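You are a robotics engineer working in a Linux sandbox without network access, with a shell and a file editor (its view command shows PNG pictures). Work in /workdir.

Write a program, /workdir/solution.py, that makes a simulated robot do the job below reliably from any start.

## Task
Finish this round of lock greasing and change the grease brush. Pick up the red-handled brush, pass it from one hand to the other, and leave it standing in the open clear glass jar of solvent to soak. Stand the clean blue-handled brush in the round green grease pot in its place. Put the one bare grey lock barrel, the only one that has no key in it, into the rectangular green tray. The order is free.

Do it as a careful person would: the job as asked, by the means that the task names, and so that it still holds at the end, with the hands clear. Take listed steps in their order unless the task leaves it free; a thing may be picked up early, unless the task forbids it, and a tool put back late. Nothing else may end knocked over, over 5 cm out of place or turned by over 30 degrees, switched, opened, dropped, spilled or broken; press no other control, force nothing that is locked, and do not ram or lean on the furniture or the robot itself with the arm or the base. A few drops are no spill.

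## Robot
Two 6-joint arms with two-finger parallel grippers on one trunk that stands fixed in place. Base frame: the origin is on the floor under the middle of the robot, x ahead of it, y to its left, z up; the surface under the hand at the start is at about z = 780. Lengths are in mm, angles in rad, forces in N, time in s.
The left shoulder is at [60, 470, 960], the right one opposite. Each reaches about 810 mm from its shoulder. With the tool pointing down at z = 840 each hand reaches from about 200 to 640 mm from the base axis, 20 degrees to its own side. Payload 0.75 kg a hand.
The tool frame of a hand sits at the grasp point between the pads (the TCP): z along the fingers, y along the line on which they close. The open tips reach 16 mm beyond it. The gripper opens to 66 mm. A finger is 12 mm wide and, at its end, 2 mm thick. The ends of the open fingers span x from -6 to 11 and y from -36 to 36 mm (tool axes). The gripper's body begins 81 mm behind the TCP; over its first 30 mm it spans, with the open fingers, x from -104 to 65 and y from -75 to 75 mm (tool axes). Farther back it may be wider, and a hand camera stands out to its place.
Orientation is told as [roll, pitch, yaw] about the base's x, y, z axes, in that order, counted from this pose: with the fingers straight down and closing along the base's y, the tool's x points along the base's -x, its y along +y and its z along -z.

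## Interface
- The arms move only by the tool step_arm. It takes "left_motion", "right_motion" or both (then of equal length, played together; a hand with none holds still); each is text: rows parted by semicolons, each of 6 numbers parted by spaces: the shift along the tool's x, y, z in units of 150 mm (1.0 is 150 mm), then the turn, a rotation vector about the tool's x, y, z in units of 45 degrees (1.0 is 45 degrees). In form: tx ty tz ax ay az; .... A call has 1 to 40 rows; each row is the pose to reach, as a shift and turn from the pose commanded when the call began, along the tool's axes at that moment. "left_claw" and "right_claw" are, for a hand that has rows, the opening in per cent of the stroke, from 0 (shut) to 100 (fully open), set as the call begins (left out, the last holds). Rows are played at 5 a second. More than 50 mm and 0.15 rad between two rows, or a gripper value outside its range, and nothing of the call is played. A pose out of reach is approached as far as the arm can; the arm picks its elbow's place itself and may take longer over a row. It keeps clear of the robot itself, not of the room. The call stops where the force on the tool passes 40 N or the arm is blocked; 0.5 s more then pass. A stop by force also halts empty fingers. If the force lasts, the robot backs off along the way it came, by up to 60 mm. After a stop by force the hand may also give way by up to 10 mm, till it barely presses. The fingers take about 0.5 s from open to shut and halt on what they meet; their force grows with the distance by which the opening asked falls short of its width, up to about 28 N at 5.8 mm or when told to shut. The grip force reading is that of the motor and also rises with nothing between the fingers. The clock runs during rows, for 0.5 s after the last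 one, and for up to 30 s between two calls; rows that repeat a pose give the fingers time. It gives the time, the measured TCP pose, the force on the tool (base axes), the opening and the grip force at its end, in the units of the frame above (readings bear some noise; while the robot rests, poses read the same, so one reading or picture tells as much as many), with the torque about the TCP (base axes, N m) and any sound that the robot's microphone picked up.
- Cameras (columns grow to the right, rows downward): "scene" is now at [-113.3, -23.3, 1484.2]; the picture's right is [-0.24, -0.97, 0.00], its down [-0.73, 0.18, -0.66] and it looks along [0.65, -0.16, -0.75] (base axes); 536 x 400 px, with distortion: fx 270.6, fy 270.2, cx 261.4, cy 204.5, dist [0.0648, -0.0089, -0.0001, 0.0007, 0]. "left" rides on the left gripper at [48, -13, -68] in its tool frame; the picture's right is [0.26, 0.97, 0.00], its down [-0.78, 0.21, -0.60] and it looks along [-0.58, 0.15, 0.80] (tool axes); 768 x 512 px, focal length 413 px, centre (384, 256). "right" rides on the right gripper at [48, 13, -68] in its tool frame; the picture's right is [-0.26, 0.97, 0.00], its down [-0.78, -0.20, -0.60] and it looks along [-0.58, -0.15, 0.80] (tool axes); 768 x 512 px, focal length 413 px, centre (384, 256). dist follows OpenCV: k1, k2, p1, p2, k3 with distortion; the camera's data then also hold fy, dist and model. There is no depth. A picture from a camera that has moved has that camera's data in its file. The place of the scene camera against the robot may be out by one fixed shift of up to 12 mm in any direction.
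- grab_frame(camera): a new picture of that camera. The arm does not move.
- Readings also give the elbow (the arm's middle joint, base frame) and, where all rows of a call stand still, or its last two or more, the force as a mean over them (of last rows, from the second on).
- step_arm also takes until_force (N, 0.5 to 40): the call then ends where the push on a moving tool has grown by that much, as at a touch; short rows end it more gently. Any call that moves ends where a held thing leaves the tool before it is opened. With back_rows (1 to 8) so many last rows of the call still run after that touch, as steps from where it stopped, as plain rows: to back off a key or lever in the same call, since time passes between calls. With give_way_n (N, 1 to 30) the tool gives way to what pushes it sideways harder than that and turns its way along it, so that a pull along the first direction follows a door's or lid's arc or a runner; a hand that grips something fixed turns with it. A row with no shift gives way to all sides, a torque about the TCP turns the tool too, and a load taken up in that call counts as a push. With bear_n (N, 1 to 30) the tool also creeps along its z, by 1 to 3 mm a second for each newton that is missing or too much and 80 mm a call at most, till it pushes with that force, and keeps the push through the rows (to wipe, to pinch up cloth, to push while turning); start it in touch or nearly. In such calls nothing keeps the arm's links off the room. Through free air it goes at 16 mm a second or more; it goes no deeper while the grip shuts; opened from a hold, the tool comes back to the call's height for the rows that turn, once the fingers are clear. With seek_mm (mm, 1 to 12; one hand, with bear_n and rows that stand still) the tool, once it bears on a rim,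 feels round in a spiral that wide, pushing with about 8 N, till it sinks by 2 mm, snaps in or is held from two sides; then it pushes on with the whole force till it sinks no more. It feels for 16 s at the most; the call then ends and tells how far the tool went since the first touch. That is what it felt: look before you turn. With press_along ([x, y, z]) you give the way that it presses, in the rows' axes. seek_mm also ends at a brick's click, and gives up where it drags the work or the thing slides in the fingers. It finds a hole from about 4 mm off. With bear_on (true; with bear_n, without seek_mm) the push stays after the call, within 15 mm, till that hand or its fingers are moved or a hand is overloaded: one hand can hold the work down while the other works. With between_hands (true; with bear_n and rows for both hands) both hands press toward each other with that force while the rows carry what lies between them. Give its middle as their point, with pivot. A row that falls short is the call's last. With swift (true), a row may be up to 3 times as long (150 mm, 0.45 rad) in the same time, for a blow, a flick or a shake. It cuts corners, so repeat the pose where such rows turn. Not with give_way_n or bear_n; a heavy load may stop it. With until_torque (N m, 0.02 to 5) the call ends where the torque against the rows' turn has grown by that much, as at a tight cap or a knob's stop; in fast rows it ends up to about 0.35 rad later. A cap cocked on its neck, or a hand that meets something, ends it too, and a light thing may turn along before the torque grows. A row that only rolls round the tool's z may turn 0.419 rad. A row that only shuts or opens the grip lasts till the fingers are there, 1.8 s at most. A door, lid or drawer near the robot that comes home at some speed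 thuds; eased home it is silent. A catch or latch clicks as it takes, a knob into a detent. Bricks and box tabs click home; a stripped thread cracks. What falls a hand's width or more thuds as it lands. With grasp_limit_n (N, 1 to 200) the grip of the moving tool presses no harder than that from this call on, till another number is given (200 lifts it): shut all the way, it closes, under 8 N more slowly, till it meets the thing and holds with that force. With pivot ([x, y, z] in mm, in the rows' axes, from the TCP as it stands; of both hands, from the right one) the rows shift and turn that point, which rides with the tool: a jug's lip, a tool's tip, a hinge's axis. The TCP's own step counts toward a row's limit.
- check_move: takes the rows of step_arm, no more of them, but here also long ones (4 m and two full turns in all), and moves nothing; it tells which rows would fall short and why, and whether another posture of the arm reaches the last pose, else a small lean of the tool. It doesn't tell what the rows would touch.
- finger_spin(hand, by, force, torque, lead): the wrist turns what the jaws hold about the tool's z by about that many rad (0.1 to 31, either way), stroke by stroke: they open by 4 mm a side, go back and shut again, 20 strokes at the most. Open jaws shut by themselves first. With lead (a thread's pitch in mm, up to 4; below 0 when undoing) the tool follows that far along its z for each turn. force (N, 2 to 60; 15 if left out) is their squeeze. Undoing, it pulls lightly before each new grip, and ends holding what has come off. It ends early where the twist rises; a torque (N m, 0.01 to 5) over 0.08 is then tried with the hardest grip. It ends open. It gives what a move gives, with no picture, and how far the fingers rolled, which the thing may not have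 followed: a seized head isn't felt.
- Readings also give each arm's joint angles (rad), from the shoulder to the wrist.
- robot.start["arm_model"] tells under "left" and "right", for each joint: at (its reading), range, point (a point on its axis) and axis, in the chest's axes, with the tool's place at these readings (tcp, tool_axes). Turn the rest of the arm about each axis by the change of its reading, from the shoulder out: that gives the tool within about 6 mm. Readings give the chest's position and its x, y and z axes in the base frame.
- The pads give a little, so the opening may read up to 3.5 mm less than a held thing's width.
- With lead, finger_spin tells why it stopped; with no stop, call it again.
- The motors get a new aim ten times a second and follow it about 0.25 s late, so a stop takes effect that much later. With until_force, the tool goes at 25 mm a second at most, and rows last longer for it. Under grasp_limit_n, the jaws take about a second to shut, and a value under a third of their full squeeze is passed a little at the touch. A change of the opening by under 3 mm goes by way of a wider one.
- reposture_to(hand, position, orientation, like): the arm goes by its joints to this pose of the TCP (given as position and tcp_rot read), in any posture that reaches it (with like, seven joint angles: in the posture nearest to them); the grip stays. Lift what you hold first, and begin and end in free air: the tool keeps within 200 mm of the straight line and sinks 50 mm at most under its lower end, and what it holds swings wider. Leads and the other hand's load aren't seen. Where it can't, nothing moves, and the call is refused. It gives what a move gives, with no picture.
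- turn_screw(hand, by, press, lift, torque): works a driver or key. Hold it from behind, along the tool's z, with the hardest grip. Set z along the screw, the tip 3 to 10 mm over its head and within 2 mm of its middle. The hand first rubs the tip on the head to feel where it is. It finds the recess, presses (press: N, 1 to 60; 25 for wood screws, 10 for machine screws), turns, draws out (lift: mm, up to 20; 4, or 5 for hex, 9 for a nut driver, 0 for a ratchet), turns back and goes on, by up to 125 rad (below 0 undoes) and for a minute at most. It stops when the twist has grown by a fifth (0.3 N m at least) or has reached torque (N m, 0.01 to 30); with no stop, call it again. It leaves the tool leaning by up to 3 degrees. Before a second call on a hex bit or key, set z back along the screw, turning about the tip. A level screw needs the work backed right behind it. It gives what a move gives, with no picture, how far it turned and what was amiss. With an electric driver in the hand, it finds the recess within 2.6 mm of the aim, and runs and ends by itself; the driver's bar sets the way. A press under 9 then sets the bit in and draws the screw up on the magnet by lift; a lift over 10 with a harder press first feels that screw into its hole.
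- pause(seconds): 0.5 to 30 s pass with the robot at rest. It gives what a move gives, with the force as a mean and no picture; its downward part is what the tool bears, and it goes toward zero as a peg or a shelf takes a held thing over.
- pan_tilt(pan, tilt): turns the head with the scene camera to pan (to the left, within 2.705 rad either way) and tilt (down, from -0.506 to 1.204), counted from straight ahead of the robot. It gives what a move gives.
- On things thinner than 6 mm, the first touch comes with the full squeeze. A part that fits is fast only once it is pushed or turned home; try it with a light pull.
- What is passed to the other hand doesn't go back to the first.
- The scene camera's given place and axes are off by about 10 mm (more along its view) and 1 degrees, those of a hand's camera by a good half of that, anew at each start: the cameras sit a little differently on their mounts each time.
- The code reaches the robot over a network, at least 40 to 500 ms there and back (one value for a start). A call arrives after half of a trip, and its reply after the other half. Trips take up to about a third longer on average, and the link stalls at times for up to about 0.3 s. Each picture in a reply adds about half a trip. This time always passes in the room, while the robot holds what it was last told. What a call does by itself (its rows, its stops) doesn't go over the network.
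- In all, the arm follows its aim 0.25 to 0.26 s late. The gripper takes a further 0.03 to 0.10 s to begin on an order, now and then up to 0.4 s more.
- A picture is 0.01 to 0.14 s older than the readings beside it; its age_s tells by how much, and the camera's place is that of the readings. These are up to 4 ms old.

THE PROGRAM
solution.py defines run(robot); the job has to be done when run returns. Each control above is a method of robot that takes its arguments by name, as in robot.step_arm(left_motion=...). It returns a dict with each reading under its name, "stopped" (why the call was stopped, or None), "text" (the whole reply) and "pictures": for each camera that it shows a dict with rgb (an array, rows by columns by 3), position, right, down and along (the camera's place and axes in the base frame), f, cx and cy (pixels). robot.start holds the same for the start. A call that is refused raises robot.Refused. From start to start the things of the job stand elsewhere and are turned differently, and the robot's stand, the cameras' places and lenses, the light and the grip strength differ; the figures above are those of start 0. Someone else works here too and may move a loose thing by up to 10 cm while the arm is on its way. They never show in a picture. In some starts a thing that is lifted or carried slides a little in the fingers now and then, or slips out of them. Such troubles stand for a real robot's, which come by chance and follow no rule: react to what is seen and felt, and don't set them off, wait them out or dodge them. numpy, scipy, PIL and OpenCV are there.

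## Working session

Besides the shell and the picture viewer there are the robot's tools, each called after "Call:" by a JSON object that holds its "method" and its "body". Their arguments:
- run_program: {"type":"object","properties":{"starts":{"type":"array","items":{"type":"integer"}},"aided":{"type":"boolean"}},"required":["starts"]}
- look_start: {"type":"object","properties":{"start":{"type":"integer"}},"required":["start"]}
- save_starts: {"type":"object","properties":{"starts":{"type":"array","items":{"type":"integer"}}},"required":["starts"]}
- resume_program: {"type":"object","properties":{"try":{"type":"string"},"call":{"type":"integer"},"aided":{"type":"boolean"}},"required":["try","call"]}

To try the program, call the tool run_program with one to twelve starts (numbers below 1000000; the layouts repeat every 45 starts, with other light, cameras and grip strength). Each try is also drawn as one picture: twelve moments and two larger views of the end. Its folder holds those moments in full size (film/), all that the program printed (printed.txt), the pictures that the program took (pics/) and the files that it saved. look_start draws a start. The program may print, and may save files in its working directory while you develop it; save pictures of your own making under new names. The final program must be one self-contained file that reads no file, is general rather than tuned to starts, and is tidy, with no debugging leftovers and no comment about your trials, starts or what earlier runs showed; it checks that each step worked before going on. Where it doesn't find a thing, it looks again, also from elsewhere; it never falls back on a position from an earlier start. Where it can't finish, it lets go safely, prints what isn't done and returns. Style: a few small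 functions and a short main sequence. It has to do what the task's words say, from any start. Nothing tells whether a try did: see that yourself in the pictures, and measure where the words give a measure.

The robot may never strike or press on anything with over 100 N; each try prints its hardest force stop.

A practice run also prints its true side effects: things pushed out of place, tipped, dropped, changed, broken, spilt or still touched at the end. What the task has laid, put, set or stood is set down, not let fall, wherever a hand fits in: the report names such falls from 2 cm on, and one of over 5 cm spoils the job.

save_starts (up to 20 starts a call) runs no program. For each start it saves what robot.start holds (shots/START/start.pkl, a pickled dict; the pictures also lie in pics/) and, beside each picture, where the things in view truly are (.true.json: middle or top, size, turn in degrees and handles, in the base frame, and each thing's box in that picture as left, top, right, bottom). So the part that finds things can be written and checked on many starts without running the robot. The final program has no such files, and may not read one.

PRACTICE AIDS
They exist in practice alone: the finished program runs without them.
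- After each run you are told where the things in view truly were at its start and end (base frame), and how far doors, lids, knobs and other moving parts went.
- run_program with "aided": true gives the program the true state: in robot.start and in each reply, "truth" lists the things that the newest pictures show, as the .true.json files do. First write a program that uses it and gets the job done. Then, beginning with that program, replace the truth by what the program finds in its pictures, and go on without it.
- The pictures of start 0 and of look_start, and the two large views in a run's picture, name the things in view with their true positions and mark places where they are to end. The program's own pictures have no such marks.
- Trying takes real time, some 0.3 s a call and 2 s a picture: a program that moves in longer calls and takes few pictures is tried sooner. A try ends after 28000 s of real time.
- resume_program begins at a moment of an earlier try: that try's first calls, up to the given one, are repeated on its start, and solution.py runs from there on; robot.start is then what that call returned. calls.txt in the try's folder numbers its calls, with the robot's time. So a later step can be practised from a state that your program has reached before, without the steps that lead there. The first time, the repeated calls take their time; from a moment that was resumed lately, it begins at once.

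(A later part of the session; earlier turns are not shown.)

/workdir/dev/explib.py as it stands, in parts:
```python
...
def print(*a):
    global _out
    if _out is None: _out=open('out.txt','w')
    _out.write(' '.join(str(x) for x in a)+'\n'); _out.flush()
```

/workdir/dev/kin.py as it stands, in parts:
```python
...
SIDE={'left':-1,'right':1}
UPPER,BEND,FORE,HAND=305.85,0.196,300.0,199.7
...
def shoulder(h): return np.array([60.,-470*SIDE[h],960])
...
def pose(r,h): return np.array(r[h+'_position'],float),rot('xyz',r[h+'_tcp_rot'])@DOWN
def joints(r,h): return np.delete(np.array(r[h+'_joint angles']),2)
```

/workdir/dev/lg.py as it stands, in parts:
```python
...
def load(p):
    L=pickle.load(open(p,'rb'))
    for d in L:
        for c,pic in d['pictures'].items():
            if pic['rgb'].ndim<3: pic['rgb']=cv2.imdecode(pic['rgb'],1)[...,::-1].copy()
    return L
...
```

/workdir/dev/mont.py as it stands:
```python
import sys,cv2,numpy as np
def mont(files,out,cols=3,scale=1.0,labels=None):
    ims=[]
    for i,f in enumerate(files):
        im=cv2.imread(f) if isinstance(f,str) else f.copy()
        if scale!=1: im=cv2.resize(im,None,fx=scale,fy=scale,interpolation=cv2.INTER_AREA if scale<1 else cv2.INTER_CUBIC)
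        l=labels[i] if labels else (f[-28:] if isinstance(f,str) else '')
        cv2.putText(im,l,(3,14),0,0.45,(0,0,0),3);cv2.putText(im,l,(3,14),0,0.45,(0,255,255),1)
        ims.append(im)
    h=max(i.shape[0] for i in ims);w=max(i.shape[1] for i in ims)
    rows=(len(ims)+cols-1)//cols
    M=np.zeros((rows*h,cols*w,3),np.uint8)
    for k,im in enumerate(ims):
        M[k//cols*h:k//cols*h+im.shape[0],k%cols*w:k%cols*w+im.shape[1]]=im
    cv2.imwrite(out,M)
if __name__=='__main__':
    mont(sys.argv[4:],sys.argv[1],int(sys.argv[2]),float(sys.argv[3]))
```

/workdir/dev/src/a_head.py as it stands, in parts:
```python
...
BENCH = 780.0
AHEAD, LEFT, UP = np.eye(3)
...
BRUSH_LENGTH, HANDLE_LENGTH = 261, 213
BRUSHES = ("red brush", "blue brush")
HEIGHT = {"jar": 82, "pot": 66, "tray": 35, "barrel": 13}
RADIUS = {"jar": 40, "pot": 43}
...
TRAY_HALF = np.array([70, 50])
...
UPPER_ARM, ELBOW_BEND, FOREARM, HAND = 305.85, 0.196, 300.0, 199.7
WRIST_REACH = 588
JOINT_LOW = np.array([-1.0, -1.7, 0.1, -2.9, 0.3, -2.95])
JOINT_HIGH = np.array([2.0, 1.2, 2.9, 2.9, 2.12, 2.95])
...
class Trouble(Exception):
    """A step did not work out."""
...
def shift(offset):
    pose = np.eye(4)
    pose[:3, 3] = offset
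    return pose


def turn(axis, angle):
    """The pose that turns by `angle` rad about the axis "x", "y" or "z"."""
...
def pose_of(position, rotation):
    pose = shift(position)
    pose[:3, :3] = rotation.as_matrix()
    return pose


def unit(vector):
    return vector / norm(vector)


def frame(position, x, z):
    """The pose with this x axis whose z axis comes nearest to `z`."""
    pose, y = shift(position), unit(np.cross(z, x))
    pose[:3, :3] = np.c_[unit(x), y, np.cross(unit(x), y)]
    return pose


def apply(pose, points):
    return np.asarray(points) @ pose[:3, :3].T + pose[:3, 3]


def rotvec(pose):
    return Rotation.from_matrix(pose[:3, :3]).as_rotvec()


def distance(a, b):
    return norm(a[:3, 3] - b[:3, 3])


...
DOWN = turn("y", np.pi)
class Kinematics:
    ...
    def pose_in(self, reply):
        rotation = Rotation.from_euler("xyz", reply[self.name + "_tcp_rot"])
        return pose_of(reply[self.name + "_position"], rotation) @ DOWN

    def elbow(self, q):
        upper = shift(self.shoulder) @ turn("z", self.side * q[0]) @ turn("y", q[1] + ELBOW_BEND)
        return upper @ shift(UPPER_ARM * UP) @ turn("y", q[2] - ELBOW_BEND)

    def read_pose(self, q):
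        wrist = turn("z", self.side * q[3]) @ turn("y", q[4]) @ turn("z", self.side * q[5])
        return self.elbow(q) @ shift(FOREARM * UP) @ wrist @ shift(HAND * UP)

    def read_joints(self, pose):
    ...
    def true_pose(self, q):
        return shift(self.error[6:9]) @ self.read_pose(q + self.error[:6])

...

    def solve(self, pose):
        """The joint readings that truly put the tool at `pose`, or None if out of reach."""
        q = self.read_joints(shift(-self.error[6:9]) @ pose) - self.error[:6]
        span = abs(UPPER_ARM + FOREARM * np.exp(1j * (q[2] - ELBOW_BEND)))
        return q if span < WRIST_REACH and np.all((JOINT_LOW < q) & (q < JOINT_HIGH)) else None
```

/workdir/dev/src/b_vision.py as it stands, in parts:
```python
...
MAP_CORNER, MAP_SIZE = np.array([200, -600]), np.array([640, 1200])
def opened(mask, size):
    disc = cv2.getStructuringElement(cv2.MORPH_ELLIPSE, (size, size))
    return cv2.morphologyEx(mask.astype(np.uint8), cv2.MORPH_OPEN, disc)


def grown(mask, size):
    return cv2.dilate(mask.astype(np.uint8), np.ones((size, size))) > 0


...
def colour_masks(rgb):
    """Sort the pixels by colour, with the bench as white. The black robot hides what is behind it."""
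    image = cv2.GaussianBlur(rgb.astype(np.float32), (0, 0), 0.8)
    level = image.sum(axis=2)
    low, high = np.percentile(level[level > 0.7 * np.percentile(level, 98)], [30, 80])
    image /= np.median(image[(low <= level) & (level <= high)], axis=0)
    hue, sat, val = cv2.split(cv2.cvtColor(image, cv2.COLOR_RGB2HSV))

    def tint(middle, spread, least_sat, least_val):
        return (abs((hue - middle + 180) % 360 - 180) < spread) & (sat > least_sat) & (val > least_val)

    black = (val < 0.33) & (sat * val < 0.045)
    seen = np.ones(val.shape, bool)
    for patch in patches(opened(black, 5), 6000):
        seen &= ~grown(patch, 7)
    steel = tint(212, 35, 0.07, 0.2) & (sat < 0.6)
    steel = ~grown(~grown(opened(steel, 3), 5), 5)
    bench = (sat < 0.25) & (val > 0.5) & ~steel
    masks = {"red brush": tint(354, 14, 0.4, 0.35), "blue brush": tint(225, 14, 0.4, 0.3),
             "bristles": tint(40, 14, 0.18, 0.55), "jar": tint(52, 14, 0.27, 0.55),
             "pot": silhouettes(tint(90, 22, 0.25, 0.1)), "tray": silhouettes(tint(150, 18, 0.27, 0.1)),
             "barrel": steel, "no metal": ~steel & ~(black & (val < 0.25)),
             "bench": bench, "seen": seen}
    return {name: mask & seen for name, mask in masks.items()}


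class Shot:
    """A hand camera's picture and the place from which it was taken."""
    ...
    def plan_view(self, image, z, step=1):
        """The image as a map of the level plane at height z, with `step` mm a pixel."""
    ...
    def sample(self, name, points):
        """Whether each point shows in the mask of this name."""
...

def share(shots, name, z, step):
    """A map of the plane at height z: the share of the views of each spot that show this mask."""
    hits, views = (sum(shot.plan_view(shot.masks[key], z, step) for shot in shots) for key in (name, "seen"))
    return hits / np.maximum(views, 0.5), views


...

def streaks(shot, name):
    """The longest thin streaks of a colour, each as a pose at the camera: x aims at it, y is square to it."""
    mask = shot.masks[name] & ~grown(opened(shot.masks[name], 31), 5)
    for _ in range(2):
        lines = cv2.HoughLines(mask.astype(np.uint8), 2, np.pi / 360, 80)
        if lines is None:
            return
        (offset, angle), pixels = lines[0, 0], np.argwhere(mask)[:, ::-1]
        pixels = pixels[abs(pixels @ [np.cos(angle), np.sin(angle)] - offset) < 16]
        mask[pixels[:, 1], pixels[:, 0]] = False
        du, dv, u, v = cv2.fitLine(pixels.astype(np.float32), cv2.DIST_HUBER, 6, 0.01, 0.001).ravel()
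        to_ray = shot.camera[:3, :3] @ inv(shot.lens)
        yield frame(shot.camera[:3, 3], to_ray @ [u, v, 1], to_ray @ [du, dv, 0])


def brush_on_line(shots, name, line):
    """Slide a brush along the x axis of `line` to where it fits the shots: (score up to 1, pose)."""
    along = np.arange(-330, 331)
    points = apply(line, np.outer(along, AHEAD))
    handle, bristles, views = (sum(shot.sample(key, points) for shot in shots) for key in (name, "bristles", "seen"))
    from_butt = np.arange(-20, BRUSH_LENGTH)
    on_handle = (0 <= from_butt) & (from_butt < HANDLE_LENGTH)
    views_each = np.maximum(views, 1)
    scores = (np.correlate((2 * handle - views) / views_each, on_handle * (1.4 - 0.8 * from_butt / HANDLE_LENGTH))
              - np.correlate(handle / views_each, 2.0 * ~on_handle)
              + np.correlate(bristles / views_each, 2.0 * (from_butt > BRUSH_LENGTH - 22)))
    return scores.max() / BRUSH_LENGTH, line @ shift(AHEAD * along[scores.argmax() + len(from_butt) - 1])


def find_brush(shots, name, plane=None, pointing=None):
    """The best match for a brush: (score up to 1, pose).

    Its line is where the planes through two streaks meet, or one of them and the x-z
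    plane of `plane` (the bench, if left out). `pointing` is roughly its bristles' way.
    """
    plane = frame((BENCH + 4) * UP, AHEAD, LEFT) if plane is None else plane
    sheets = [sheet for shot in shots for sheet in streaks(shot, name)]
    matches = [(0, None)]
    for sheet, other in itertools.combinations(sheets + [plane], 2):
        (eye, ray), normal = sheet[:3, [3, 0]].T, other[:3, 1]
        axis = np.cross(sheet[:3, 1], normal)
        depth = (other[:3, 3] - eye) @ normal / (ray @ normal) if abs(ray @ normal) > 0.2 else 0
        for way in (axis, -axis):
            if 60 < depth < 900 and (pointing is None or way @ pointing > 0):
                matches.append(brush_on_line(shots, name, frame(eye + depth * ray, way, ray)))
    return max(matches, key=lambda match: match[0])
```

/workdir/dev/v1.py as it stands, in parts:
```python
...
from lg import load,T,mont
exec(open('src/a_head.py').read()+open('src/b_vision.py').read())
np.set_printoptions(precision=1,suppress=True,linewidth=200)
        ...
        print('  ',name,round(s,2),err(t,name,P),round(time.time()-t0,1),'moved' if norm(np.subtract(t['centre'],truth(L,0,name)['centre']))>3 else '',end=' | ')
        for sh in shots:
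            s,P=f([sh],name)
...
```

View /workdir/pics/m1.png

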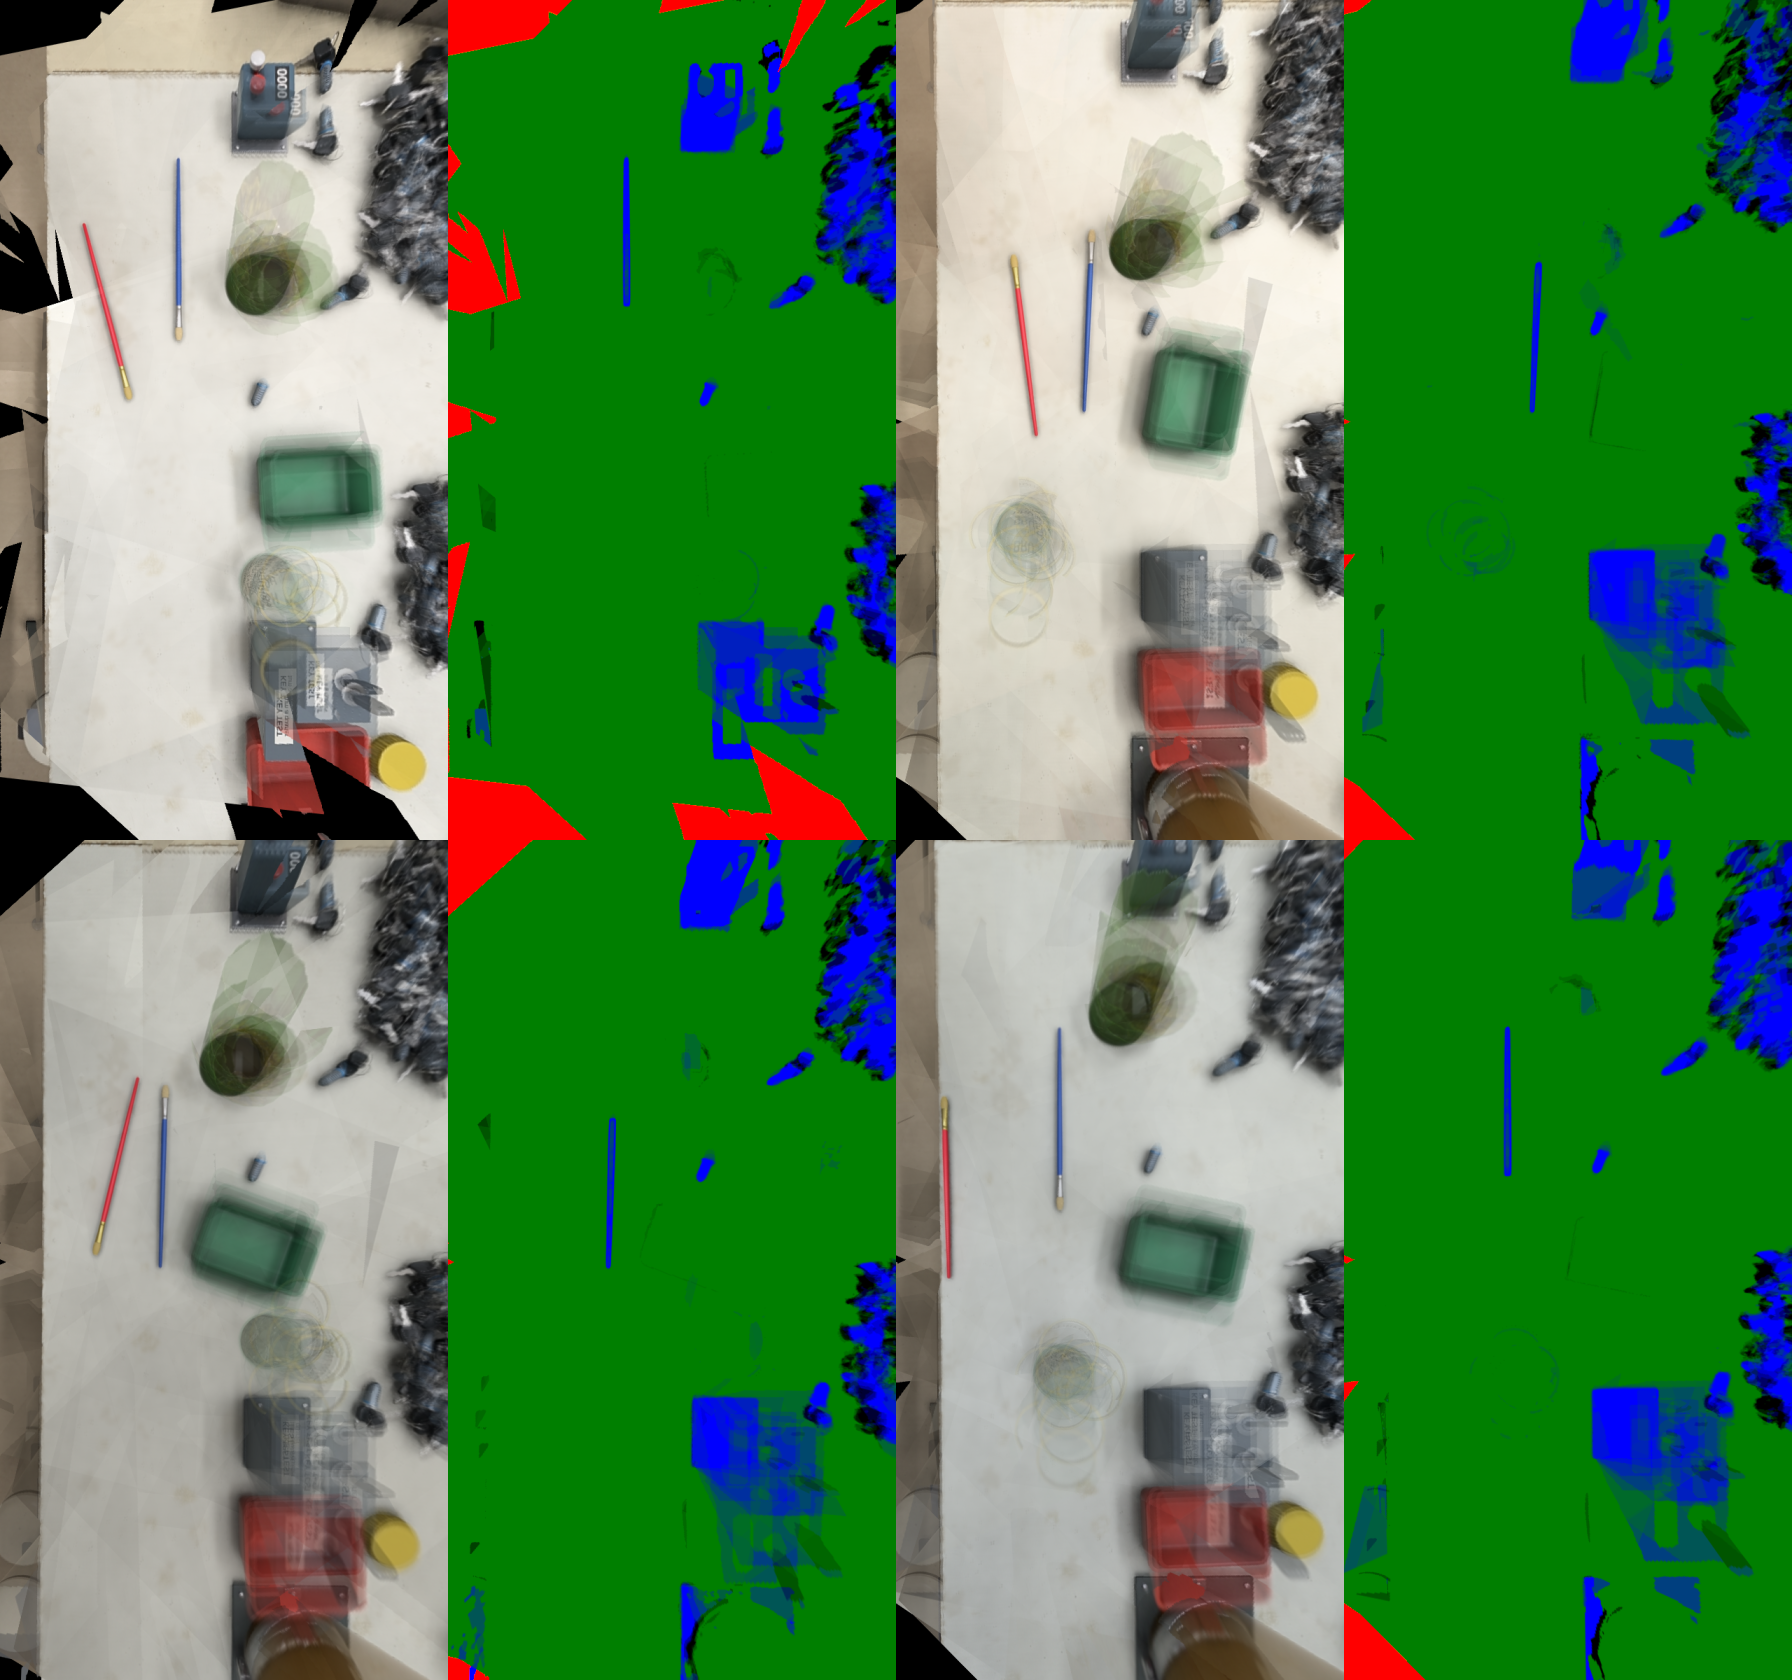

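```bash
cd /workdir/dev; python3 - <<'E'
s=open('src/b_vision.py').read()
a=s.index('def share(');b=s.index('def streaks')
s=s[:a]+'''def share(shots, name, z, step, wanted=True):
    """A map of the plane at height z: the share of each spot's views in which the mask is as wanted."""
    hits = sum(shot.plan_view(shot.masks["seen"] & (shot.masks[name] == wanted), z, step) for shot in shots)
    views = sum(shot.plan_view(shot.masks["seen"], z, step) for shot in shots)
    doubt = 0.02 * len(shots)
    return (hits + 0.4 * doubt) / (views + doubt)


def template(name, x, y):
    """How a thing looks from above, in its own axes: (mask, whether it shows, at what height, where)."""
    radius = np.hypot(x, y)
    if name == "jar":
        off_band = abs(radius - 32)
        return [("yellow", True, 67, off_band < 1.2), ("yellow", False, 67, abs(off_band - 9) < 2)]
    if name == "pot":
        return [("pot", True, 0, radius < 40), ("pot", True, HEIGHT[name], radius < RADIUS[name])]
    if name == "tray":
        margin = np.minimum(TRAY_HALF[0] - abs(x), TRAY_HALF[1] - abs(y))
        return [("tray", True, 0, margin > 9), ("tray", True, HEIGHT[name], margin > 0)]
    gap = np.maximum(abs(x) - 16.5, abs(y) - 6.5)
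    keyless = [("metal", False, 6, (abs(x - end) < 11) & (abs(y) < 7)) for end in (-32, 32)]
    return [("steel", True, 6, gap < 0), ("metal", False, 6, abs(gap - 5) < 3)] + keyless


def find_shape(shots, name, near=None):
    """The best match for the jar, pot, tray or barrel, anywhere or `near` a pose: (score up to 1, pose)."""
    step = 2 if name == "tray" else 1
    y, x = np.mgrid[-45:46, -45:46] * step
    span = [[0, 0], MAP_SIZE] if near is None else near[:2, 3] - MAP_CORNER + [[-180], [180]]
    low, high = np.clip(span, 0, MAP_SIZE).astype(int) // step
    maps = [share(shots, mask, BENCH + height, step, wanted)[low[1]:high[1], low[0]:high[0]]
            for mask, wanted, height, _ in template(name, x, y)]
    matches = []
    for yaw in [0] if name in RADIUS else np.radians(np.arange(0, 180, 4)):
        layers = template(name, x * np.cos(yaw) + y * np.sin(yaw), y * np.cos(yaw) - x * np.sin(yaw))
        scores = np.prod([cv2.filter2D(votes, -1, area / area.sum(), borderType=cv2.BORDER_CONSTANT)
                          for votes, (*_, area) in zip(maps, layers)], axis=0)
        _, score, _, spot = cv2.minMaxLoc(scores)
        matches.append((score, shift([*(MAP_CORNER + step * (low + spot)), BENCH]) @ turn("z", yaw)))
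    return max(matches, key=lambda match: match[0])


def find_clutter(shots):
    """Points that fill whatever stands on the bench: columns past which no shot sees the bench."""
    step = 12
    bench = share(shots, "bench", BENCH, step)
    hull = cv2.convexHull(cv2.findNonZero(opened(bench > 0.8, 9)))
    solid, points = cv2.fillConvexPoly(np.zeros(bench.shape), hull, 1) > 0, []
    for z in BENCH + np.arange(0, 200, 18):
        solid &= share(shots, "bench", z, step) < 0.15
        spots = np.argwhere(opened(solid, 3))[:, ::-1] * step + MAP_CORNER
        points.append(np.c_[spots, np.full(len(spots), z)])
    return np.vstack(points[1:])


'''+s[b:]
s=s.replace('"jar": tint(52','"yellow": tint(52').replace('"barrel": steel, "no metal": ~steel & ~(black & (val < 0.25)),','"steel": steel, "metal": steel | black & (val < 0.25),')
s=s.replace('''    steel = tint(212, 35, 0.07, 0.2) & (sat < 0.6)
''','''    blue = tint(225, 12, 0.4, 0.3)
    steel = tint(212, 35, 0.07, 0.2) & ~grown(opened(blue & (sat > 0.5), 3), 7)
''').replace('"blue brush": tint(225, 14, 0.4, 0.3)','"blue brush": blue')
open('src/b_vision.py','w').write(s)
E
python3 v1.py 010_start1 008_start36 008_start5 008_start2 008_start8 008_start18| grep -v brush
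```

```text
Still running in the background as job /tmp/bash_jobs.1000/76a26bc5210d (pid 2216).
```

```bash
cd /workdir/dev; python3 - <<'E'
from lg import *
import glob
seen=set()
for f in sorted(glob.glob('../runs/*/log.pkl')):
    L=pickle.load(open(f,'rb'))
    mx=0;qm=0
    for i,d in enumerate(L):
        if 'left_position' not in d: continue
        for h in SIDE:
            p,R=pose(d,h); w=np.linalg.norm(p-HAND*R[:,2]-shoulder(h)); mx=max(mx,w); qm=max(qm,joints(d,h)[4])
        ex=[l for l in d['text'].split('\n') if not l.startswith(('time_s','left_','right_','chest','head','left joints','right joints'))]
        if ex or d['stopped']:
            h='left' if 'left_motion' in d['kw'] else 'right'
            p,R=pose(d,h); w=np.linalg.norm(p-HAND*R[:,2]-shoulder(h))
            k=str(ex)[:60]
            if k not in seen: print(f,i,d['stopped'],ex,round(w),joints(d,h))
            seen.add(k)
    print(f,round(mx),qm)
E
```

```text
../runs/004_start0/log.pkl 17 None ['right hand out of reach, approached as far as the arm can: row 16 (row 16: the arm is stretched; short by 7.0 mm and 0.052 rad)'] 605 [0.792 0.927 0.267 0.    1.944 1.178]
../runs/004_start0/log.pkl 606 1.986
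../runs/005_start0/log.pkl 15 stopped in row 1 (right hand): the force on the tool passed its limit at 52 N (the readings are from after the stop); the commanded pose is now the measured one ['stops so far: 1, the hardest at 52 N', 'stopped in row 1 (right hand): the force on the tool passed its limit at 52 N (the readings are from after the stop); the commanded pose is now the measured one'] 389 [ 0.288  0.419  1.944 -0.03   0.771 -1.286]
../runs/005_start0/log.pkl 17 None ['stops so far: 1, the hardest at 52 N'] 398 [ 0.272  0.297  1.902  0.007  0.976 -1.283]
../runs/005_start0/log.pkl 554 1.773
../runs/006_start0/log.pkl 4 stopped in row 15 (right hand): the force on the tool changed by as much as was asked; the commanded pose now lies on the row's line, as far along as the tool got ["stopped in row 15 (right hand): the force on the tool changed by as much as was asked; the commanded pose now lies on the row's line, as far along as the tool got"] 388 [0.267 0.415 1.95  0.016 0.768 1.859]
../runs/006_start0/log.pkl 554 1.773
../runs/007_start0/log.pkl 5 stopped in row 14 (right hand): the force on the tool changed by as much as was asked; the commanded pose now lies on the row's line, as far along as the tool got ["stopped in row 14 (right hand): the force on the tool changed by as much as was asked; the commanded pose now lies on the row's line, as far along as the tool got"] 476 [9.220e-01 6.370e-01 1.527e+00 2.000e-03 9.690e-01 2.019e+00]
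../runs/007_start0/log.pkl 605 2.183
../runs/007_start2/log.pkl 5 stopped in row 16 (right hand): the force on the tool changed by as much as was asked; the commanded pose now lies on the row's line, as far along as the tool got ["stopped in row 16 (right hand): the force on the tool changed by as much as was asked; the commanded pose now lies on the row's line, as far along as the tool got"] 444 [ 0.651  0.555  1.691 -0.003  0.88  -0.951]
../runs/007_start2/log.pkl 605 2.176
../runs/007_start4/log.pkl 606 2.142
../runs/008_start0/log.pkl 590 2.025
../runs/008_start18/log.pkl 590 2.026
../runs/008_start2/log.pkl 590 2.025
../runs/008_start36/log.pkl 589 2.025
../runs/008_start39/log.pkl 591 2.026
../runs/008_start4/log.pkl 590 2.026
../runs/008_start48/log.pkl 590 2.033
../runs/008_start5/log.pkl 589 2.026
../runs/008_start8/log.pkl 589 2.032
../runs/009_start1/log.pkl 597 1.869
../runs/010_start1/log.pkl 597 1.923
```

```bash
sleep 20; cat /tmp/bash_jobs.1000/76a26bc5210d/stdout /tmp/bash_jobs.1000/76a26bc5210d/stderr; ps aux | grep v1.py | head; free -m
```

```text
agent     2260  0.0  0.0   4320  2688 ?        S    13:47   0:00 grep v1.py
               total        used        free      shared  buff/cache   available
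Mem:            3984         623        3136          13         445        3361
Swap:              0           0           0
```

```bash
kill -- -$(cat /tmp/bash_jobs.1000/76a26bc5210d/pid); cd /workdir/dev; sed -i 's/step = 2 if name == "tray" else 1/step = 1 if name in RADIUS else 2/; s/np.arange(0, 180, 4)/np.arange(0, 180, 5)/' src/b_vision.py; sed -i 's/for sh in shots:/for sh in shots[2:14]:/' v1.py; sed -i 's/WRIST_REACH = 588/WRIST_REACH = 598/' src/a_head.py; timeout 500 python3 -u v1.py 010_start1 008_start36 008_start5 008_start2 008_start8 008_start18 > /tmp/o.txt; cat /tmp/o.txt
```

```text
010_start1 14 1986 2.0
   red brush 0.96 [ 1.8 -0.6  0.   0.4] 0.3  | 0.96:3 0.97:2 0.45:48 0.95:2 0.39:95 0.47:49 0.52:50 
   blue brush 0.92 [ 1.2 -1.7  0.  -0.1] 0.3  | 0.83:2 0.93:3 0.34:51 0.95:3 0.38:49 0.38:52 0.87:2 
   jar 0.85 [ 3. -2.  0.] 0.3  | 0.69:3 0.90:3 0.44:4 0.94:3 0.95:4 
   pot 0.82 [ 4. -1.  0.] 0.3  | 0.95:5 0.88:5 0.93:3 0.97:3 0.40:2 0.90:6 
   tray 0.92 [ 4. -2.  3.] 0.6  | 0.46:11 0.94:4 0.49:11 0.92:8 0.37:20 0.83:2 0.58:6 0.96:4 
   barrel 0.79 [ 4. -2.  3.] 1.2  | 0.67:367 0.92:4 0.57:4 0.62:456 0.84:3 0.86:2 0.53:363 0.75:6 0.48:508 0.74:7 0.49:338 
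008_start36 22 3524 3.3
   red brush 0.97 [-7.  -0.9  0.  -0.7] 1.1  | 0.67:5 0.96:5 0.77:6 0.73:6 0.74:7 0.94:5 0.56:47 0.89:6 0.58:649 0.40:46 0.78:5 
   blue brush 0.94 [-5.3 -1.4  0.  -0.4] 0.8  | 0.31:48 0.82:5 0.40:6 0.75:8 0.37:47 0.95:6 0.89:6 0.95:6 0.90:5 0.66:887 0.53:45 
   jar 0.79 [-3. -1.  0.] 0.3  | 0.81:4 0.40:3 0.56:4 0.83:2 
   pot 0.87 [-3. -3.  0.] 0.4  | 0.95:4 0.73:3 0.97:4 0.79:5 0.96:5 
   tray 0.87 [-4. -2.  0.] 0.6  | 0.91:2 0.85:4 0.45:8 0.77:8 0.73:14 0.31:15 0.68:2 
   barrel 0.73 [-4. -4.  3.] 1.2  | 0.73:94 0.89:6 0.48:357 0.41:355 0.88:4 0.84:6 0.63:6 0.58:354 0.86:4 0.55:612 0.62:333 
008_start5 22 4136 3.1
   red brush 0.96 [ 4.7  4.1 -0.3  0.1] 1.3  | 0.81:45 0.95:6 0.71:6 0.81:6 0.79:6 0.68:7 0.60:6 0.92:7 0.80:790 0.79:6 0.37:748 0.96:6 
   blue brush 0.92 [2.4 5.2 0.  0.6] 1.0  | 0.64:61 0.49:7 0.62:54 0.46:47 0.95:45 0.55:28 0.85:8 
   jar 0.81 [3. 6. 0.] 0.4  | 0.53:5 0.39:5 0.76:6 0.93:6 
   pot 0.83 [5. 7. 0.] 0.4  | 0.36:14 0.93:9 0.94:10 0.35:2 0.90:9 0.95:9 0.37:42 0.91:8 
   tray 0.87 [5. 9. 0.] 0.6  | 0.91:11 0.95:10 0.84:14 0.78:9 
   barrel 0.75 [6. 6. 3.] 1.3  | 0.67:360 0.64:361 0.30:232 0.51:357 0.79:11 0.62:359 0.84:11 0.65:369 0.61:163 0.89:8 
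008_start2 22 3894 3.2
   red brush 0.97 [ 0.6 -2.1  0.  -0. ] 1.0  | 0.76:2 0.97:2 0.97:2 0.81:2 0.76:2 0.57:2 0.55:2 0.56:803 0.82:43 0.71:2 
   blue brush 0.93 [ 0.4 -1.8  0.  -0.3] 0.6  | 0.44:46 0.78:2 0.94:2 0.40:47 0.37:48 0.82:58 
   jar 0.84 [ 1. -1.  0.] 0.4  | 0.52:1 0.92:1 0.61:1 0.37:1 0.57:1 0.71:1 
   pot 0.85 [ 3. -3.  0.] 0.4  | 0.93:5 0.50:5 0.95:4 0.97:2 0.66:9 
   tray 0.9 [ 4. -1. -2.] 0.6  | 0.91:5 0.75:8 0.96:2 0.70:10 0.91:6 
   barrel 0.75 [ 4. -4.  3.] 1.2  | 0.69:370 0.91:6 0.90:3 0.47:359 0.87:2 0.90:3 0.81:2 0.65:361 0.84:4 0.51:362 0.58:284 
008_start8 22 4282 3.2
   red brush 0.96 [ 5.  -2.7 -0.3 -0.3] 0.8  | 0.97:6 0.95:6 0.95:6 0.97:6 0.60:6 0.33:6 0.36:7 0.61:742 0.69:6 0.48:611 
   blue brush 0.88 [ 4.3 -1.6  0.  -0.4] 0.5  | 0.94:5 0.74:5 0.92:4 0.95:5 0.34:51 
   jar 0.75 [ 7. -3.  0.] 0.4  | 0.62:7 0.35:8 0.47:8 0.92:8 0.44:8 0.71:8 
   pot 0.68 [ 7. -3.  0.] 0.4  | 0.95:7 0.51:30 0.98:7 0.38:8 0.38:11 0.34:7 0.65:9 
   tray 0.88 [ 7. -4. -2.] 0.6  | 0.91:11 0.34:21 0.90:11 0.46:13 0.70:2 0.82:11 0.50:15 0.90:13 
   barrel 0.73 [ 6. -4.  3.] 1.2  | 0.61:372 0.90:10 0.41:4 0.86:6 0.90:6 0.57:4 0.65:357 0.86:6 0.47:359 0.57:366 
008_start18 22 4595 3.2
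   red brush 0.97 [-2.9  1.3  0.  -0.2] 0.7  | 0.40:48 0.39:3 0.97:3 0.59:4 0.43:41 0.69:3 0.43:798 0.44:643 
   blue brush 0.94 [-2.6  0.2  0.  -0.6] 0.8  | 0.66:3 0.79:3 0.74:3 0.94:2 0.66:51 0.71:2 0.45:48 0.81:49 0.63:33 
   jar 0.84 [-1.  0.  0.] 0.4  | 0.77:1 0.43:1 0.91:1 0.36:1 0.84:1 
   pot 0.72 [-2. -4.  0.] 0.4  | 0.92:2 0.74:4 0.54:5 0.58:5 
   tray 0.86 [ 2. -2.  0.] 0.6  | 0.86:8 0.95:2 0.59:4 0.88:6 0.33:31 
   barrel 0.75 [ 0. -2.  3.] 1.2  | 0.80:3 0.89:2 0.46:359 0.60:4 0.59:365 0.89:3 0.38:9 0.53:606 0.86:0 0.56:616 0.54:362 
```

```bash
cd /workdir/dev; python3 - <<'E'
s=open('src/b_vision.py').read()
a=s.index('def brush_on_line');b=s.index('def find_brush')
s=s[:a]+'''def brush_on_line(shots, name, line):
    """Slide a brush along the x axis of `line` to where it fits the shots: (score up to 1, pose)."""
    along, from_butt = np.arange(-330, 331), np.arange(-20, BRUSH_LENGTH)

    def count(mask, aside=0):
        points = apply(line, np.outer(along, AHEAD) + aside * LEFT)
        return sum(shot.sample(mask, points) for shot in shots)

    views, coloured = count("seen"), count(name)
    on_handle = (0 <= from_butt) & (from_butt < HANDLE_LENGTH)
    clues = [(2 * coloured - views - count(name, 9) - count(name, -9), on_handle * (1.4 - 0.8 * from_butt / HANDLE_LENGTH)),
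             (-coloured, 2 * ~on_handle),
             (count("bristles") - count("bench") / 2, 2 * (from_butt > BRUSH_LENGTH - 22))]
    scores = sum(np.correlate(votes / np.maximum(views + 0.02 * len(shots), 1), weights) for votes, weights in clues)
    return scores.max() / BRUSH_LENGTH, line @ shift(AHEAD * along[scores.argmax() + len(from_butt) - 1])


'''+s[b:]
s=s.replace('''    bench = (sat < 0.25) & (val > 0.5) & ~steel
''','''    bristles = tint(40, 14, 0.2, 0.55)
    bench = (sat < 0.25) & (val > 0.5) & ~steel & ~bristles
''').replace('"bristles": tint(40, 14, 0.18, 0.55)','"bristles": bristles')
open('src/b_vision.py','w').write(s)
E
cat > src/c_arm.py <<'E'
# ---------------------------------------------------------------- moving

OPEN = 66
PINCH = np.array([2.5, 0, 10])  # where a thing sits between the fingertips, in the tool's axes
HAND_BOXES = np.array([[[-28, -76, -115], [32, 76, -72]], [[30, -26, -115], [65, 26, -58]],
                       [[-104, -26, -150], [0, 26, -83]], [[-37, -37, -235], [37, 37, -115]]])
FOREARM_BOX = np.array([[[-40, -40, 0], [40, 40, FOREARM]]])
BRUSH_BOX = np.array([[[-BRUSH_LENGTH, -4, -4], [0, 4, 4]]])
BARREL_BOX = np.array([[[-16, -5, -5], [16, 5, 5]]])


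def finger_boxes(opening):
    """The tapering fingers and the gap between them, as a stack of slices."""
    slices = [(z, 0.33 * (21 - z)) for z in range(16, -72, -11)]
    return np.array([[[-3 - taper, -opening / 2 - 2 - taper, z - 11], [8.5 + taper, opening / 2 + 2 + taper, z]]
                     for z, taper in slices])


def box_points(pose, boxes, per_edge):
    grid = np.array(list(itertools.product(np.linspace(0, 1, per_edge), repeat=3)))[:, None]
    return apply(pose, (boxes[:, 0] + grid * (boxes[:, 1] - boxes[:, 0])).reshape(-1, 3))


def box_gap(pose, boxes, cloud):
    """The distance from the boxes to the nearest point of the cloud, up to 40."""
    local = apply(inv(pose), cloud)
    local = local[np.all((local > boxes.min(axis=(0, 1)) - 40) & (local < boxes.max(axis=(0, 1)) + 40), axis=1), None]
    return norm(np.maximum(np.maximum(boxes[:, 0] - local, local - boxes[:, 1]), 0), axis=2).min(initial=40)


def raised(pose, height):
    return shift(height * UP) @ pose


def backed(pose, way):
    return pose @ shift(-way * UP)


def between(start, end, spacing):
    """Poses along the straight way to `end`, at most `spacing` mm and 0.12 rad apart."""
    change = inv(start) @ end
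    count = 1 + int(max(distance(start, end) / spacing, norm(rotvec(change)) / 0.12))
    return [start @ pose_of(part * change[:3, 3], Rotation.from_rotvec(part * rotvec(change)))
            for part in np.arange(1, count + 1) / count]


class Arm(Kinematics):
    """One arm with its gripper and camera. Its methods take true poses."""

    def __init__(self, robot, name):
        super().__init__(name, robot.start)
        self.robot = robot
        self.home = self.solve(shift([250, -400 * self.side, 1100]) @ DOWN)
        self.load, self.hold = None, None  # the thing in the fingers, and its pose in the tool's axes
        self.lead = np.zeros(6)  # how far the joints' aims must lead them to beat their friction
        self.command = self.pose_in(robot.start)
        self.note(robot.start)

    def note(self, reply):
        self.reading, self.width = self.pose_in(reply), reply[self.name + "_width"]
        self.joints = self.read_joints(self.reading)

    @property
    def pose(self):
        return self.true_pose(self.joints)

    def parts(self, q, opening):
        """The arm's solid parts as (pose, boxes, whether they are meant to touch things)."""
        tool = self.true_pose(q)
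        parts = [(self.elbow(q), FOREARM_BOX, False), (tool, HAND_BOXES, False), (tool, finger_boxes(opening), True)]
        if self.load:
            parts.append((tool @ self.hold, BRUSH_BOX if self.load in BRUSHES else BARREL_BOX, True))
        return parts

    def clearance(self, q, cloud, opening, working=False):
        """The room left to the bench and the cloud. At work, the fingertips and the load may touch."""
        parts = self.parts(q, opening)
        heights = [box_points(pose, boxes, 2)[:, 2].min() - BENCH + 35 * (working and tip) for pose, boxes, tip in parts]
        return min(heights + [box_gap(pose, boxes, cloud) for pose, boxes, _ in parts[:3 if working else 4]])

    def look(self):
        return Shot(self, self.robot.grab_frame(camera=self.name)["pictures"][self.name])

    def play(self, commands, opening=None, **options):
        """Send poses as one call; tell whether it ended at a touch."""
        start = self.command
        rows = [np.r_[row[:3, 3] / 150, rotvec(row) / np.radians(45)] for row in inv(start) @ np.array(commands)]
        options[self.name + "_motion"] = ";".join(" ".join(f"{value:.5f}" for value in row) for row in rows)
        if opening is not None:
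            options[self.name + "_claw"] = 100 * min(opening / OPEN, 1)
        reply = self.robot.step_arm(**options)
        self.note(reply)
        stopped = reply["stopped"] or ""
        touched = "as much as was asked" in stopped
        if touched:
            way = unit(commands[-1][:3, 3] - start[:3, 3])
            self.command = shift(way * ((self.reading[:3, 3] - start[:3, 3]) @ way)) @ start
        else:
            self.command = self.reading if stopped or "as far as the arm can" in reply["text"] else commands[-1]
        if self.load and self.width < 2:
            lost, self.load = self.load, None
            raise Trouble(f"the {lost} slipped out of the {self.name} hand")
        if self.command is self.reading:
            raise Trouble(stopped or f"the {self.name} arm fell short")
        return touched

    def follow(self, path, opening=None):
        self.lead = np.zeros(6)
        stops = [self.command] + [self.read_pose(q) for q in path + path[-1:]]
        commands = [pose for start, end in zip(stops, stops[1:]) for pose in between(start, end, 45)]
        for first in range(0, len(commands), 24):
            self.play(commands[first:first + 24], opening)

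    def aim(self, pose):
        return self.read_pose(np.clip(self.joints_for(pose) + self.lead, JOINT_LOW - 0.06, JOINT_HIGH + 0.06))

    def glide(self, pose, spacing=20, opening=None):
        self.play(between(self.command, self.aim(pose), spacing), opening)

    def settle(self, pose, spacing=20, opening=None):
        """Go straight to the pose and make up for what the soft joints fall short."""
        for _ in range(3):
            self.glide(pose, spacing, opening)
            if distance(self.pose, pose) < 1.5 and norm(rotvec(inv(pose) @ self.pose)) < 0.012:
                break
            self.lead = self.lead + self.joints_for(pose) - self.joints

    def lower(self, height):
        """Go slowly down until a touch, by this much at most; tell whether something was touched."""
        return self.play(between(self.command, raised(self.command, -height), 2), until_force=6)

    def withdraw(self, pose):
        self.lead = np.zeros(6)
        self.glide(pose)

    def grip(self, name, pose, width):
        """Shut the fingers on the thing that lies at `pose`, where it is `width` wide."""
        self.play([self.command] * 3, opening=0)
        if not width - 4.5 < self.width < width + 3:
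            raise Trouble(f"the {self.name} hand missed the {name}")
        local = inv(self.pose) @ pose
        if name in BRUSHES:
            local = frame(local[:3, 3] * [1, 0, 1], local[:3, 0] * [1, 0, 1], UP)
        self.load, self.hold = name, local

    def release(self, opening):
        self.load = None
        for width in (self.width + 6, opening):
            self.play([self.command] * 2, opening=width)


E
python3 - <<'E'
s=open('src/a_head.py').read()
a=s.index('    def solve')
s=s[:a]+'''    def joints_for(self, pose):
        """The joint readings that truly put the tool at `pose`."""
        return self.read_joints(shift(-self.error[6:9]) @ pose) - self.error[:6]

    def solve(self, pose):
        """As joints_for, but None if the pose is out of reach."""
        q = self.joints_for(pose)
        return q if np.all((JOINT_LOW < q) & (q < JOINT_HIGH)) else None


'''
s=s.replace('WRIST_REACH = 598\n','').replace('-1.7, 0.1, -2.9','-1.7, 0.52, -2.9')
open('src/a_head.py','w').write(s)
E
cat > p1.py <<'E'
from lg import load
exec(open('src/a_head.py').read()+open('src/b_vision.py').read()+open('src/c_arm.py').read())
import pickle
np.set_printoptions(precision=2,suppress=True,linewidth=200)
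class R: start=pickle.load(open('../shots/0/start.pkl','rb'))
arms={h:Arm(R,h) for h in ('left','right')}
for h,V in (('left',[(495,148),(383,168),(403,29),(648,92),(556,334),(414,303)]),('right',[(550,-228),(466,-225),(512,-429),(619,-241),(512,20)])):
  for v in V:
   for way in (1,-1):
    o=[]
    for a in range(-120,121,15):
        T=frame([v[0]+30,v[1],943],-way*UP,turn('z',np.radians(a))[:3,0])@turn('y',way*0.14)
        q=arms[h].solve(T)
        if q is not None: o.append(f'{a}({q[3]:.1f},{q[4]:.1f},{q[5]:.1f})')
    print(h,v,way,' '.join(o))
E
python3 p1.py
```

```text
left (495, 148) 1 -120(1.4,1.8,-1.9) -105(1.4,1.5,-2.0) -90(1.6,1.3,-2.2) -75(1.9,1.1,-2.4) -60(2.3,0.9,-2.6) -45(2.8,0.8,-2.9) -15(-2.4,0.8,2.7) 0(-2.0,1.0,2.4) 15(-1.7,1.2,2.3) 30(-1.5,1.4,2.1) 45(-1.4,1.7,1.9)
left (495, 148) -1 -120(1.4,1.8,1.3) -105(1.4,1.5,1.1) -90(1.6,1.3,0.9) -75(1.9,1.1,0.8) -60(2.3,0.9,0.5) -45(2.8,0.8,0.2) -15(-2.4,0.8,-0.4) 0(-2.0,1.0,-0.7) 15(-1.7,1.2,-0.9) 30(-1.5,1.4,-1.0) 45(-1.4,1.7,-1.2)
left (383, 168) 1 -120(1.3,1.7,-2.3) -105(1.5,1.5,-2.4) -90(1.7,1.3,-2.5) -75(2.0,1.1,-2.6) -60(2.5,1.0,-2.8) -15(-2.3,1.1,2.7) 0(-1.9,1.2,2.6) 15(-1.6,1.4,2.4) 30(-1.4,1.5,2.3) 45(-1.3,1.8,2.2) 60(-1.2,2.0,2.2)
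left (383, 168) -1 -120(1.3,1.7,0.9) -105(1.5,1.5,0.8) -90(1.7,1.3,0.7) -75(2.0,1.1,0.5) -60(2.5,1.0,0.3) -30(-2.8,1.0,-0.2) -15(-2.3,1.1,-0.4) 0(-1.9,1.2,-0.6) 15(-1.6,1.4,-0.7) 30(-1.4,1.5,-0.8) 45(-1.3,1.8,-0.9) 60(-1.2,2.0,-1.0)
left (403, 29) 1 -120(1.4,1.5,-2.0) -105(1.6,1.3,-2.2) -90(1.9,1.1,-2.3) -75(2.2,0.9,-2.6) -60(2.7,0.8,-2.9) -30(-2.4,0.8,2.7) -15(-2.0,1.0,2.4) 0(-1.7,1.2,2.2) 15(-1.5,1.4,2.1) 30(-1.4,1.7,1.9)
left (403, 29) -1 -120(1.4,1.5,1.1) -105(1.6,1.3,1.0) -90(1.9,1.1,0.8) -75(2.2,0.9,0.6) -60(2.7,0.8,0.3) -30(-2.4,0.8,-0.5) -15(-2.0,1.0,-0.7) 0(-1.7,1.2,-0.9) 15(-1.5,1.4,-1.1) 30(-1.4,1.7,-1.3)
left (648, 92) 1 -75(1.5,1.0,-1.7) -60(1.8,0.7,-2.0) -45(2.3,0.5,-2.4) -15(-2.2,0.5,2.3) 0(-1.8,0.7,1.9)
left (648, 92) -1 -75(1.5,1.0,1.5) -60(1.8,0.7,1.1) -45(2.3,0.5,0.7) -15(-2.2,0.5,-0.8) 0(-1.8,0.7,-1.2)
left (556, 334) 1 -105(1.3,1.9,-1.9) -90(1.4,1.6,-2.1) -75(1.5,1.4,-2.2) -60(1.8,1.2,-2.4) -45(2.1,1.0,-2.5) -30(2.6,0.9,-2.8) 0(-2.6,0.8,2.8) 15(-2.2,1.0,2.6) 30(-1.8,1.1,2.4) 45(-1.6,1.4,2.2) 60(-1.4,1.6,2.1) 75(-1.3,1.9,1.9)
left (556, 334) -1 -105(1.3,1.9,1.2) -90(1.4,1.6,1.1) -75(1.5,1.4,0.9) -60(1.8,1.2,0.8) -45(2.1,1.0,0.6) -30(2.6,0.9,0.3) 0(-2.6,0.8,-0.3) 15(-2.2,1.0,-0.6) 30(-1.8,1.1,-0.8) 45(-1.6,1.4,-0.9) 60(-1.4,1.6,-1.1) 75(-1.3,1.9,-1.2)
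left (414, 303) 1 -120(1.1,1.9,-2.3) -105(1.2,1.7,-2.4) -90(1.4,1.5,-2.4) -75(1.6,1.3,-2.5) -60(2.0,1.2,-2.7) -45(2.4,1.1,-2.8) 0(-2.3,1.1,2.8) 15(-1.9,1.2,2.6) 30(-1.6,1.4,2.5) 45(-1.4,1.5,2.4) 60(-1.2,1.7,2.4) 75(-1.1,1.9,2.3)
left (414, 303) -1 -120(1.1,1.9,0.8) -105(1.2,1.7,0.8) -90(1.4,1.5,0.7) -75(1.6,1.3,0.6) -60(2.0,1.2,0.5) -45(2.4,1.1,0.3) -30(2.9,1.0,0.1) -15(-2.8,1.0,-0.1) 0(-2.3,1.1,-0.3) 15(-1.9,1.2,-0.5) 30(-1.6,1.4,-0.6) 45(-1.4,1.5,-0.7) 60(-1.2,1.7,-0.8) 75(-1.1,1.9,-0.8)
right (550, -228) 1 -60(-1.4,1.8,1.8) -45(-1.4,1.5,2.0) -30(-1.6,1.3,2.2) -15(-1.9,1.1,2.4) 0(-2.3,0.9,2.6) 15(-2.8,0.8,2.9) 45(2.4,0.8,-2.7) 60(2.0,1.0,-2.4) 75(1.7,1.2,-2.2) 90(1.5,1.4,-2.1) 105(1.4,1.7,-1.9)
right (550, -228) -1 -60(-1.4,1.8,-1.3) -45(-1.4,1.5,-1.1) -30(-1.6,1.3,-1.0) -15(-1.9,1.1,-0.8) 0(-2.3,0.9,-0.6) 15(-2.8,0.8,-0.2) 45(2.4,0.8,0.5) 60(2.0,1.0,0.7) 75(1.7,1.2,0.9) 90(1.5,1.4,1.1) 105(1.4,1.7,1.2)
right (466, -225) 1 -75(-1.2,2.1,2.0) -60(-1.3,1.8,2.1) -45(-1.4,1.6,2.2) -30(-1.6,1.4,2.3) -15(-1.8,1.2,2.5) 0(-2.2,1.0,2.6) 15(-2.6,0.9,2.9) 45(2.6,0.9,-2.9) 60(2.1,1.0,-2.6) 75(1.8,1.2,-2.4) 90(1.5,1.4,-2.3) 105(1.4,1.6,-2.2) 120(1.3,1.8,-2.1)
right (466, -225) -1 -75(-1.2,2.1,-1.2) -60(-1.3,1.8,-1.0) -45(-1.4,1.6,-0.9) -30(-1.6,1.4,-0.8) -15(-1.8,1.2,-0.7) 0(-2.2,1.0,-0.5) 15(-2.6,0.9,-0.3) 45(2.6,0.9,0.3) 60(2.1,1.0,0.5) 75(1.8,1.2,0.7) 90(1.5,1.4,0.8) 105(1.4,1.6,0.9) 120(1.3,1.8,1.0)
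right (512, -429) 1 -90(-1.2,1.9,2.1) -75(-1.3,1.7,2.2) -60(-1.5,1.5,2.3) -45(-1.7,1.3,2.4) -30(-2.0,1.1,2.6) -15(-2.4,1.0,2.8) 30(2.3,1.0,-2.7) 45(1.9,1.2,-2.5) 60(1.6,1.3,-2.4) 75(1.4,1.5,-2.3) 90(1.3,1.8,-2.2) 105(1.2,2.0,-2.1)
right (512, -429) -1 -90(-1.2,1.9,-1.0) -75(-1.3,1.7,-0.9) -60(-1.5,1.5,-0.8) -45(-1.7,1.3,-0.7) -30(-2.0,1.1,-0.6) -15(-2.4,1.0,-0.3) 15(2.8,0.9,0.2) 30(2.3,1.0,0.4) 45(1.9,1.2,0.6) 60(1.6,1.3,0.8) 75(1.4,1.5,0.9) 90(1.3,1.8,1.0) 105(1.2,2.0,1.1)
right (619, -241) 1 -45(-1.5,1.4,1.8) -30(-1.6,1.2,2.0) -15(-1.9,0.9,2.3) 0(-2.3,0.7,2.5) 15(-2.9,0.6,2.9) 30(2.8,0.6,-2.9) 45(2.2,0.8,-2.5) 60(1.8,1.0,-2.2) 75(1.6,1.2,-2.0) 90(1.4,1.5,-1.8)
right (619, -241) -1 -45(-1.5,1.4,-1.3) -30(-1.6,1.2,-1.1) -15(-1.9,0.9,-0.9) 0(-2.3,0.7,-0.6) 15(-2.9,0.6,-0.2) 30(2.8,0.6,0.3) 45(2.2,0.8,0.7) 60(1.8,1.0,0.9) 75(1.6,1.2,1.1) 90(1.4,1.5,1.4)
right (512, 20) 1 0(-1.6,1.0,1.9) 15(-1.9,0.8,2.2) 30(-2.4,0.6,2.5) 60(2.4,0.6,-2.6) 75(1.9,0.8,-2.2) 90(1.6,1.0,-1.9)
right (512, 20) -1 0(-1.6,1.0,-1.2) 15(-1.9,0.8,-1.0) 30(-2.4,0.6,-0.6) 60(2.4,0.6,0.6) 75(1.9,0.8,1.0) 90(1.6,1.0,1.2)
```

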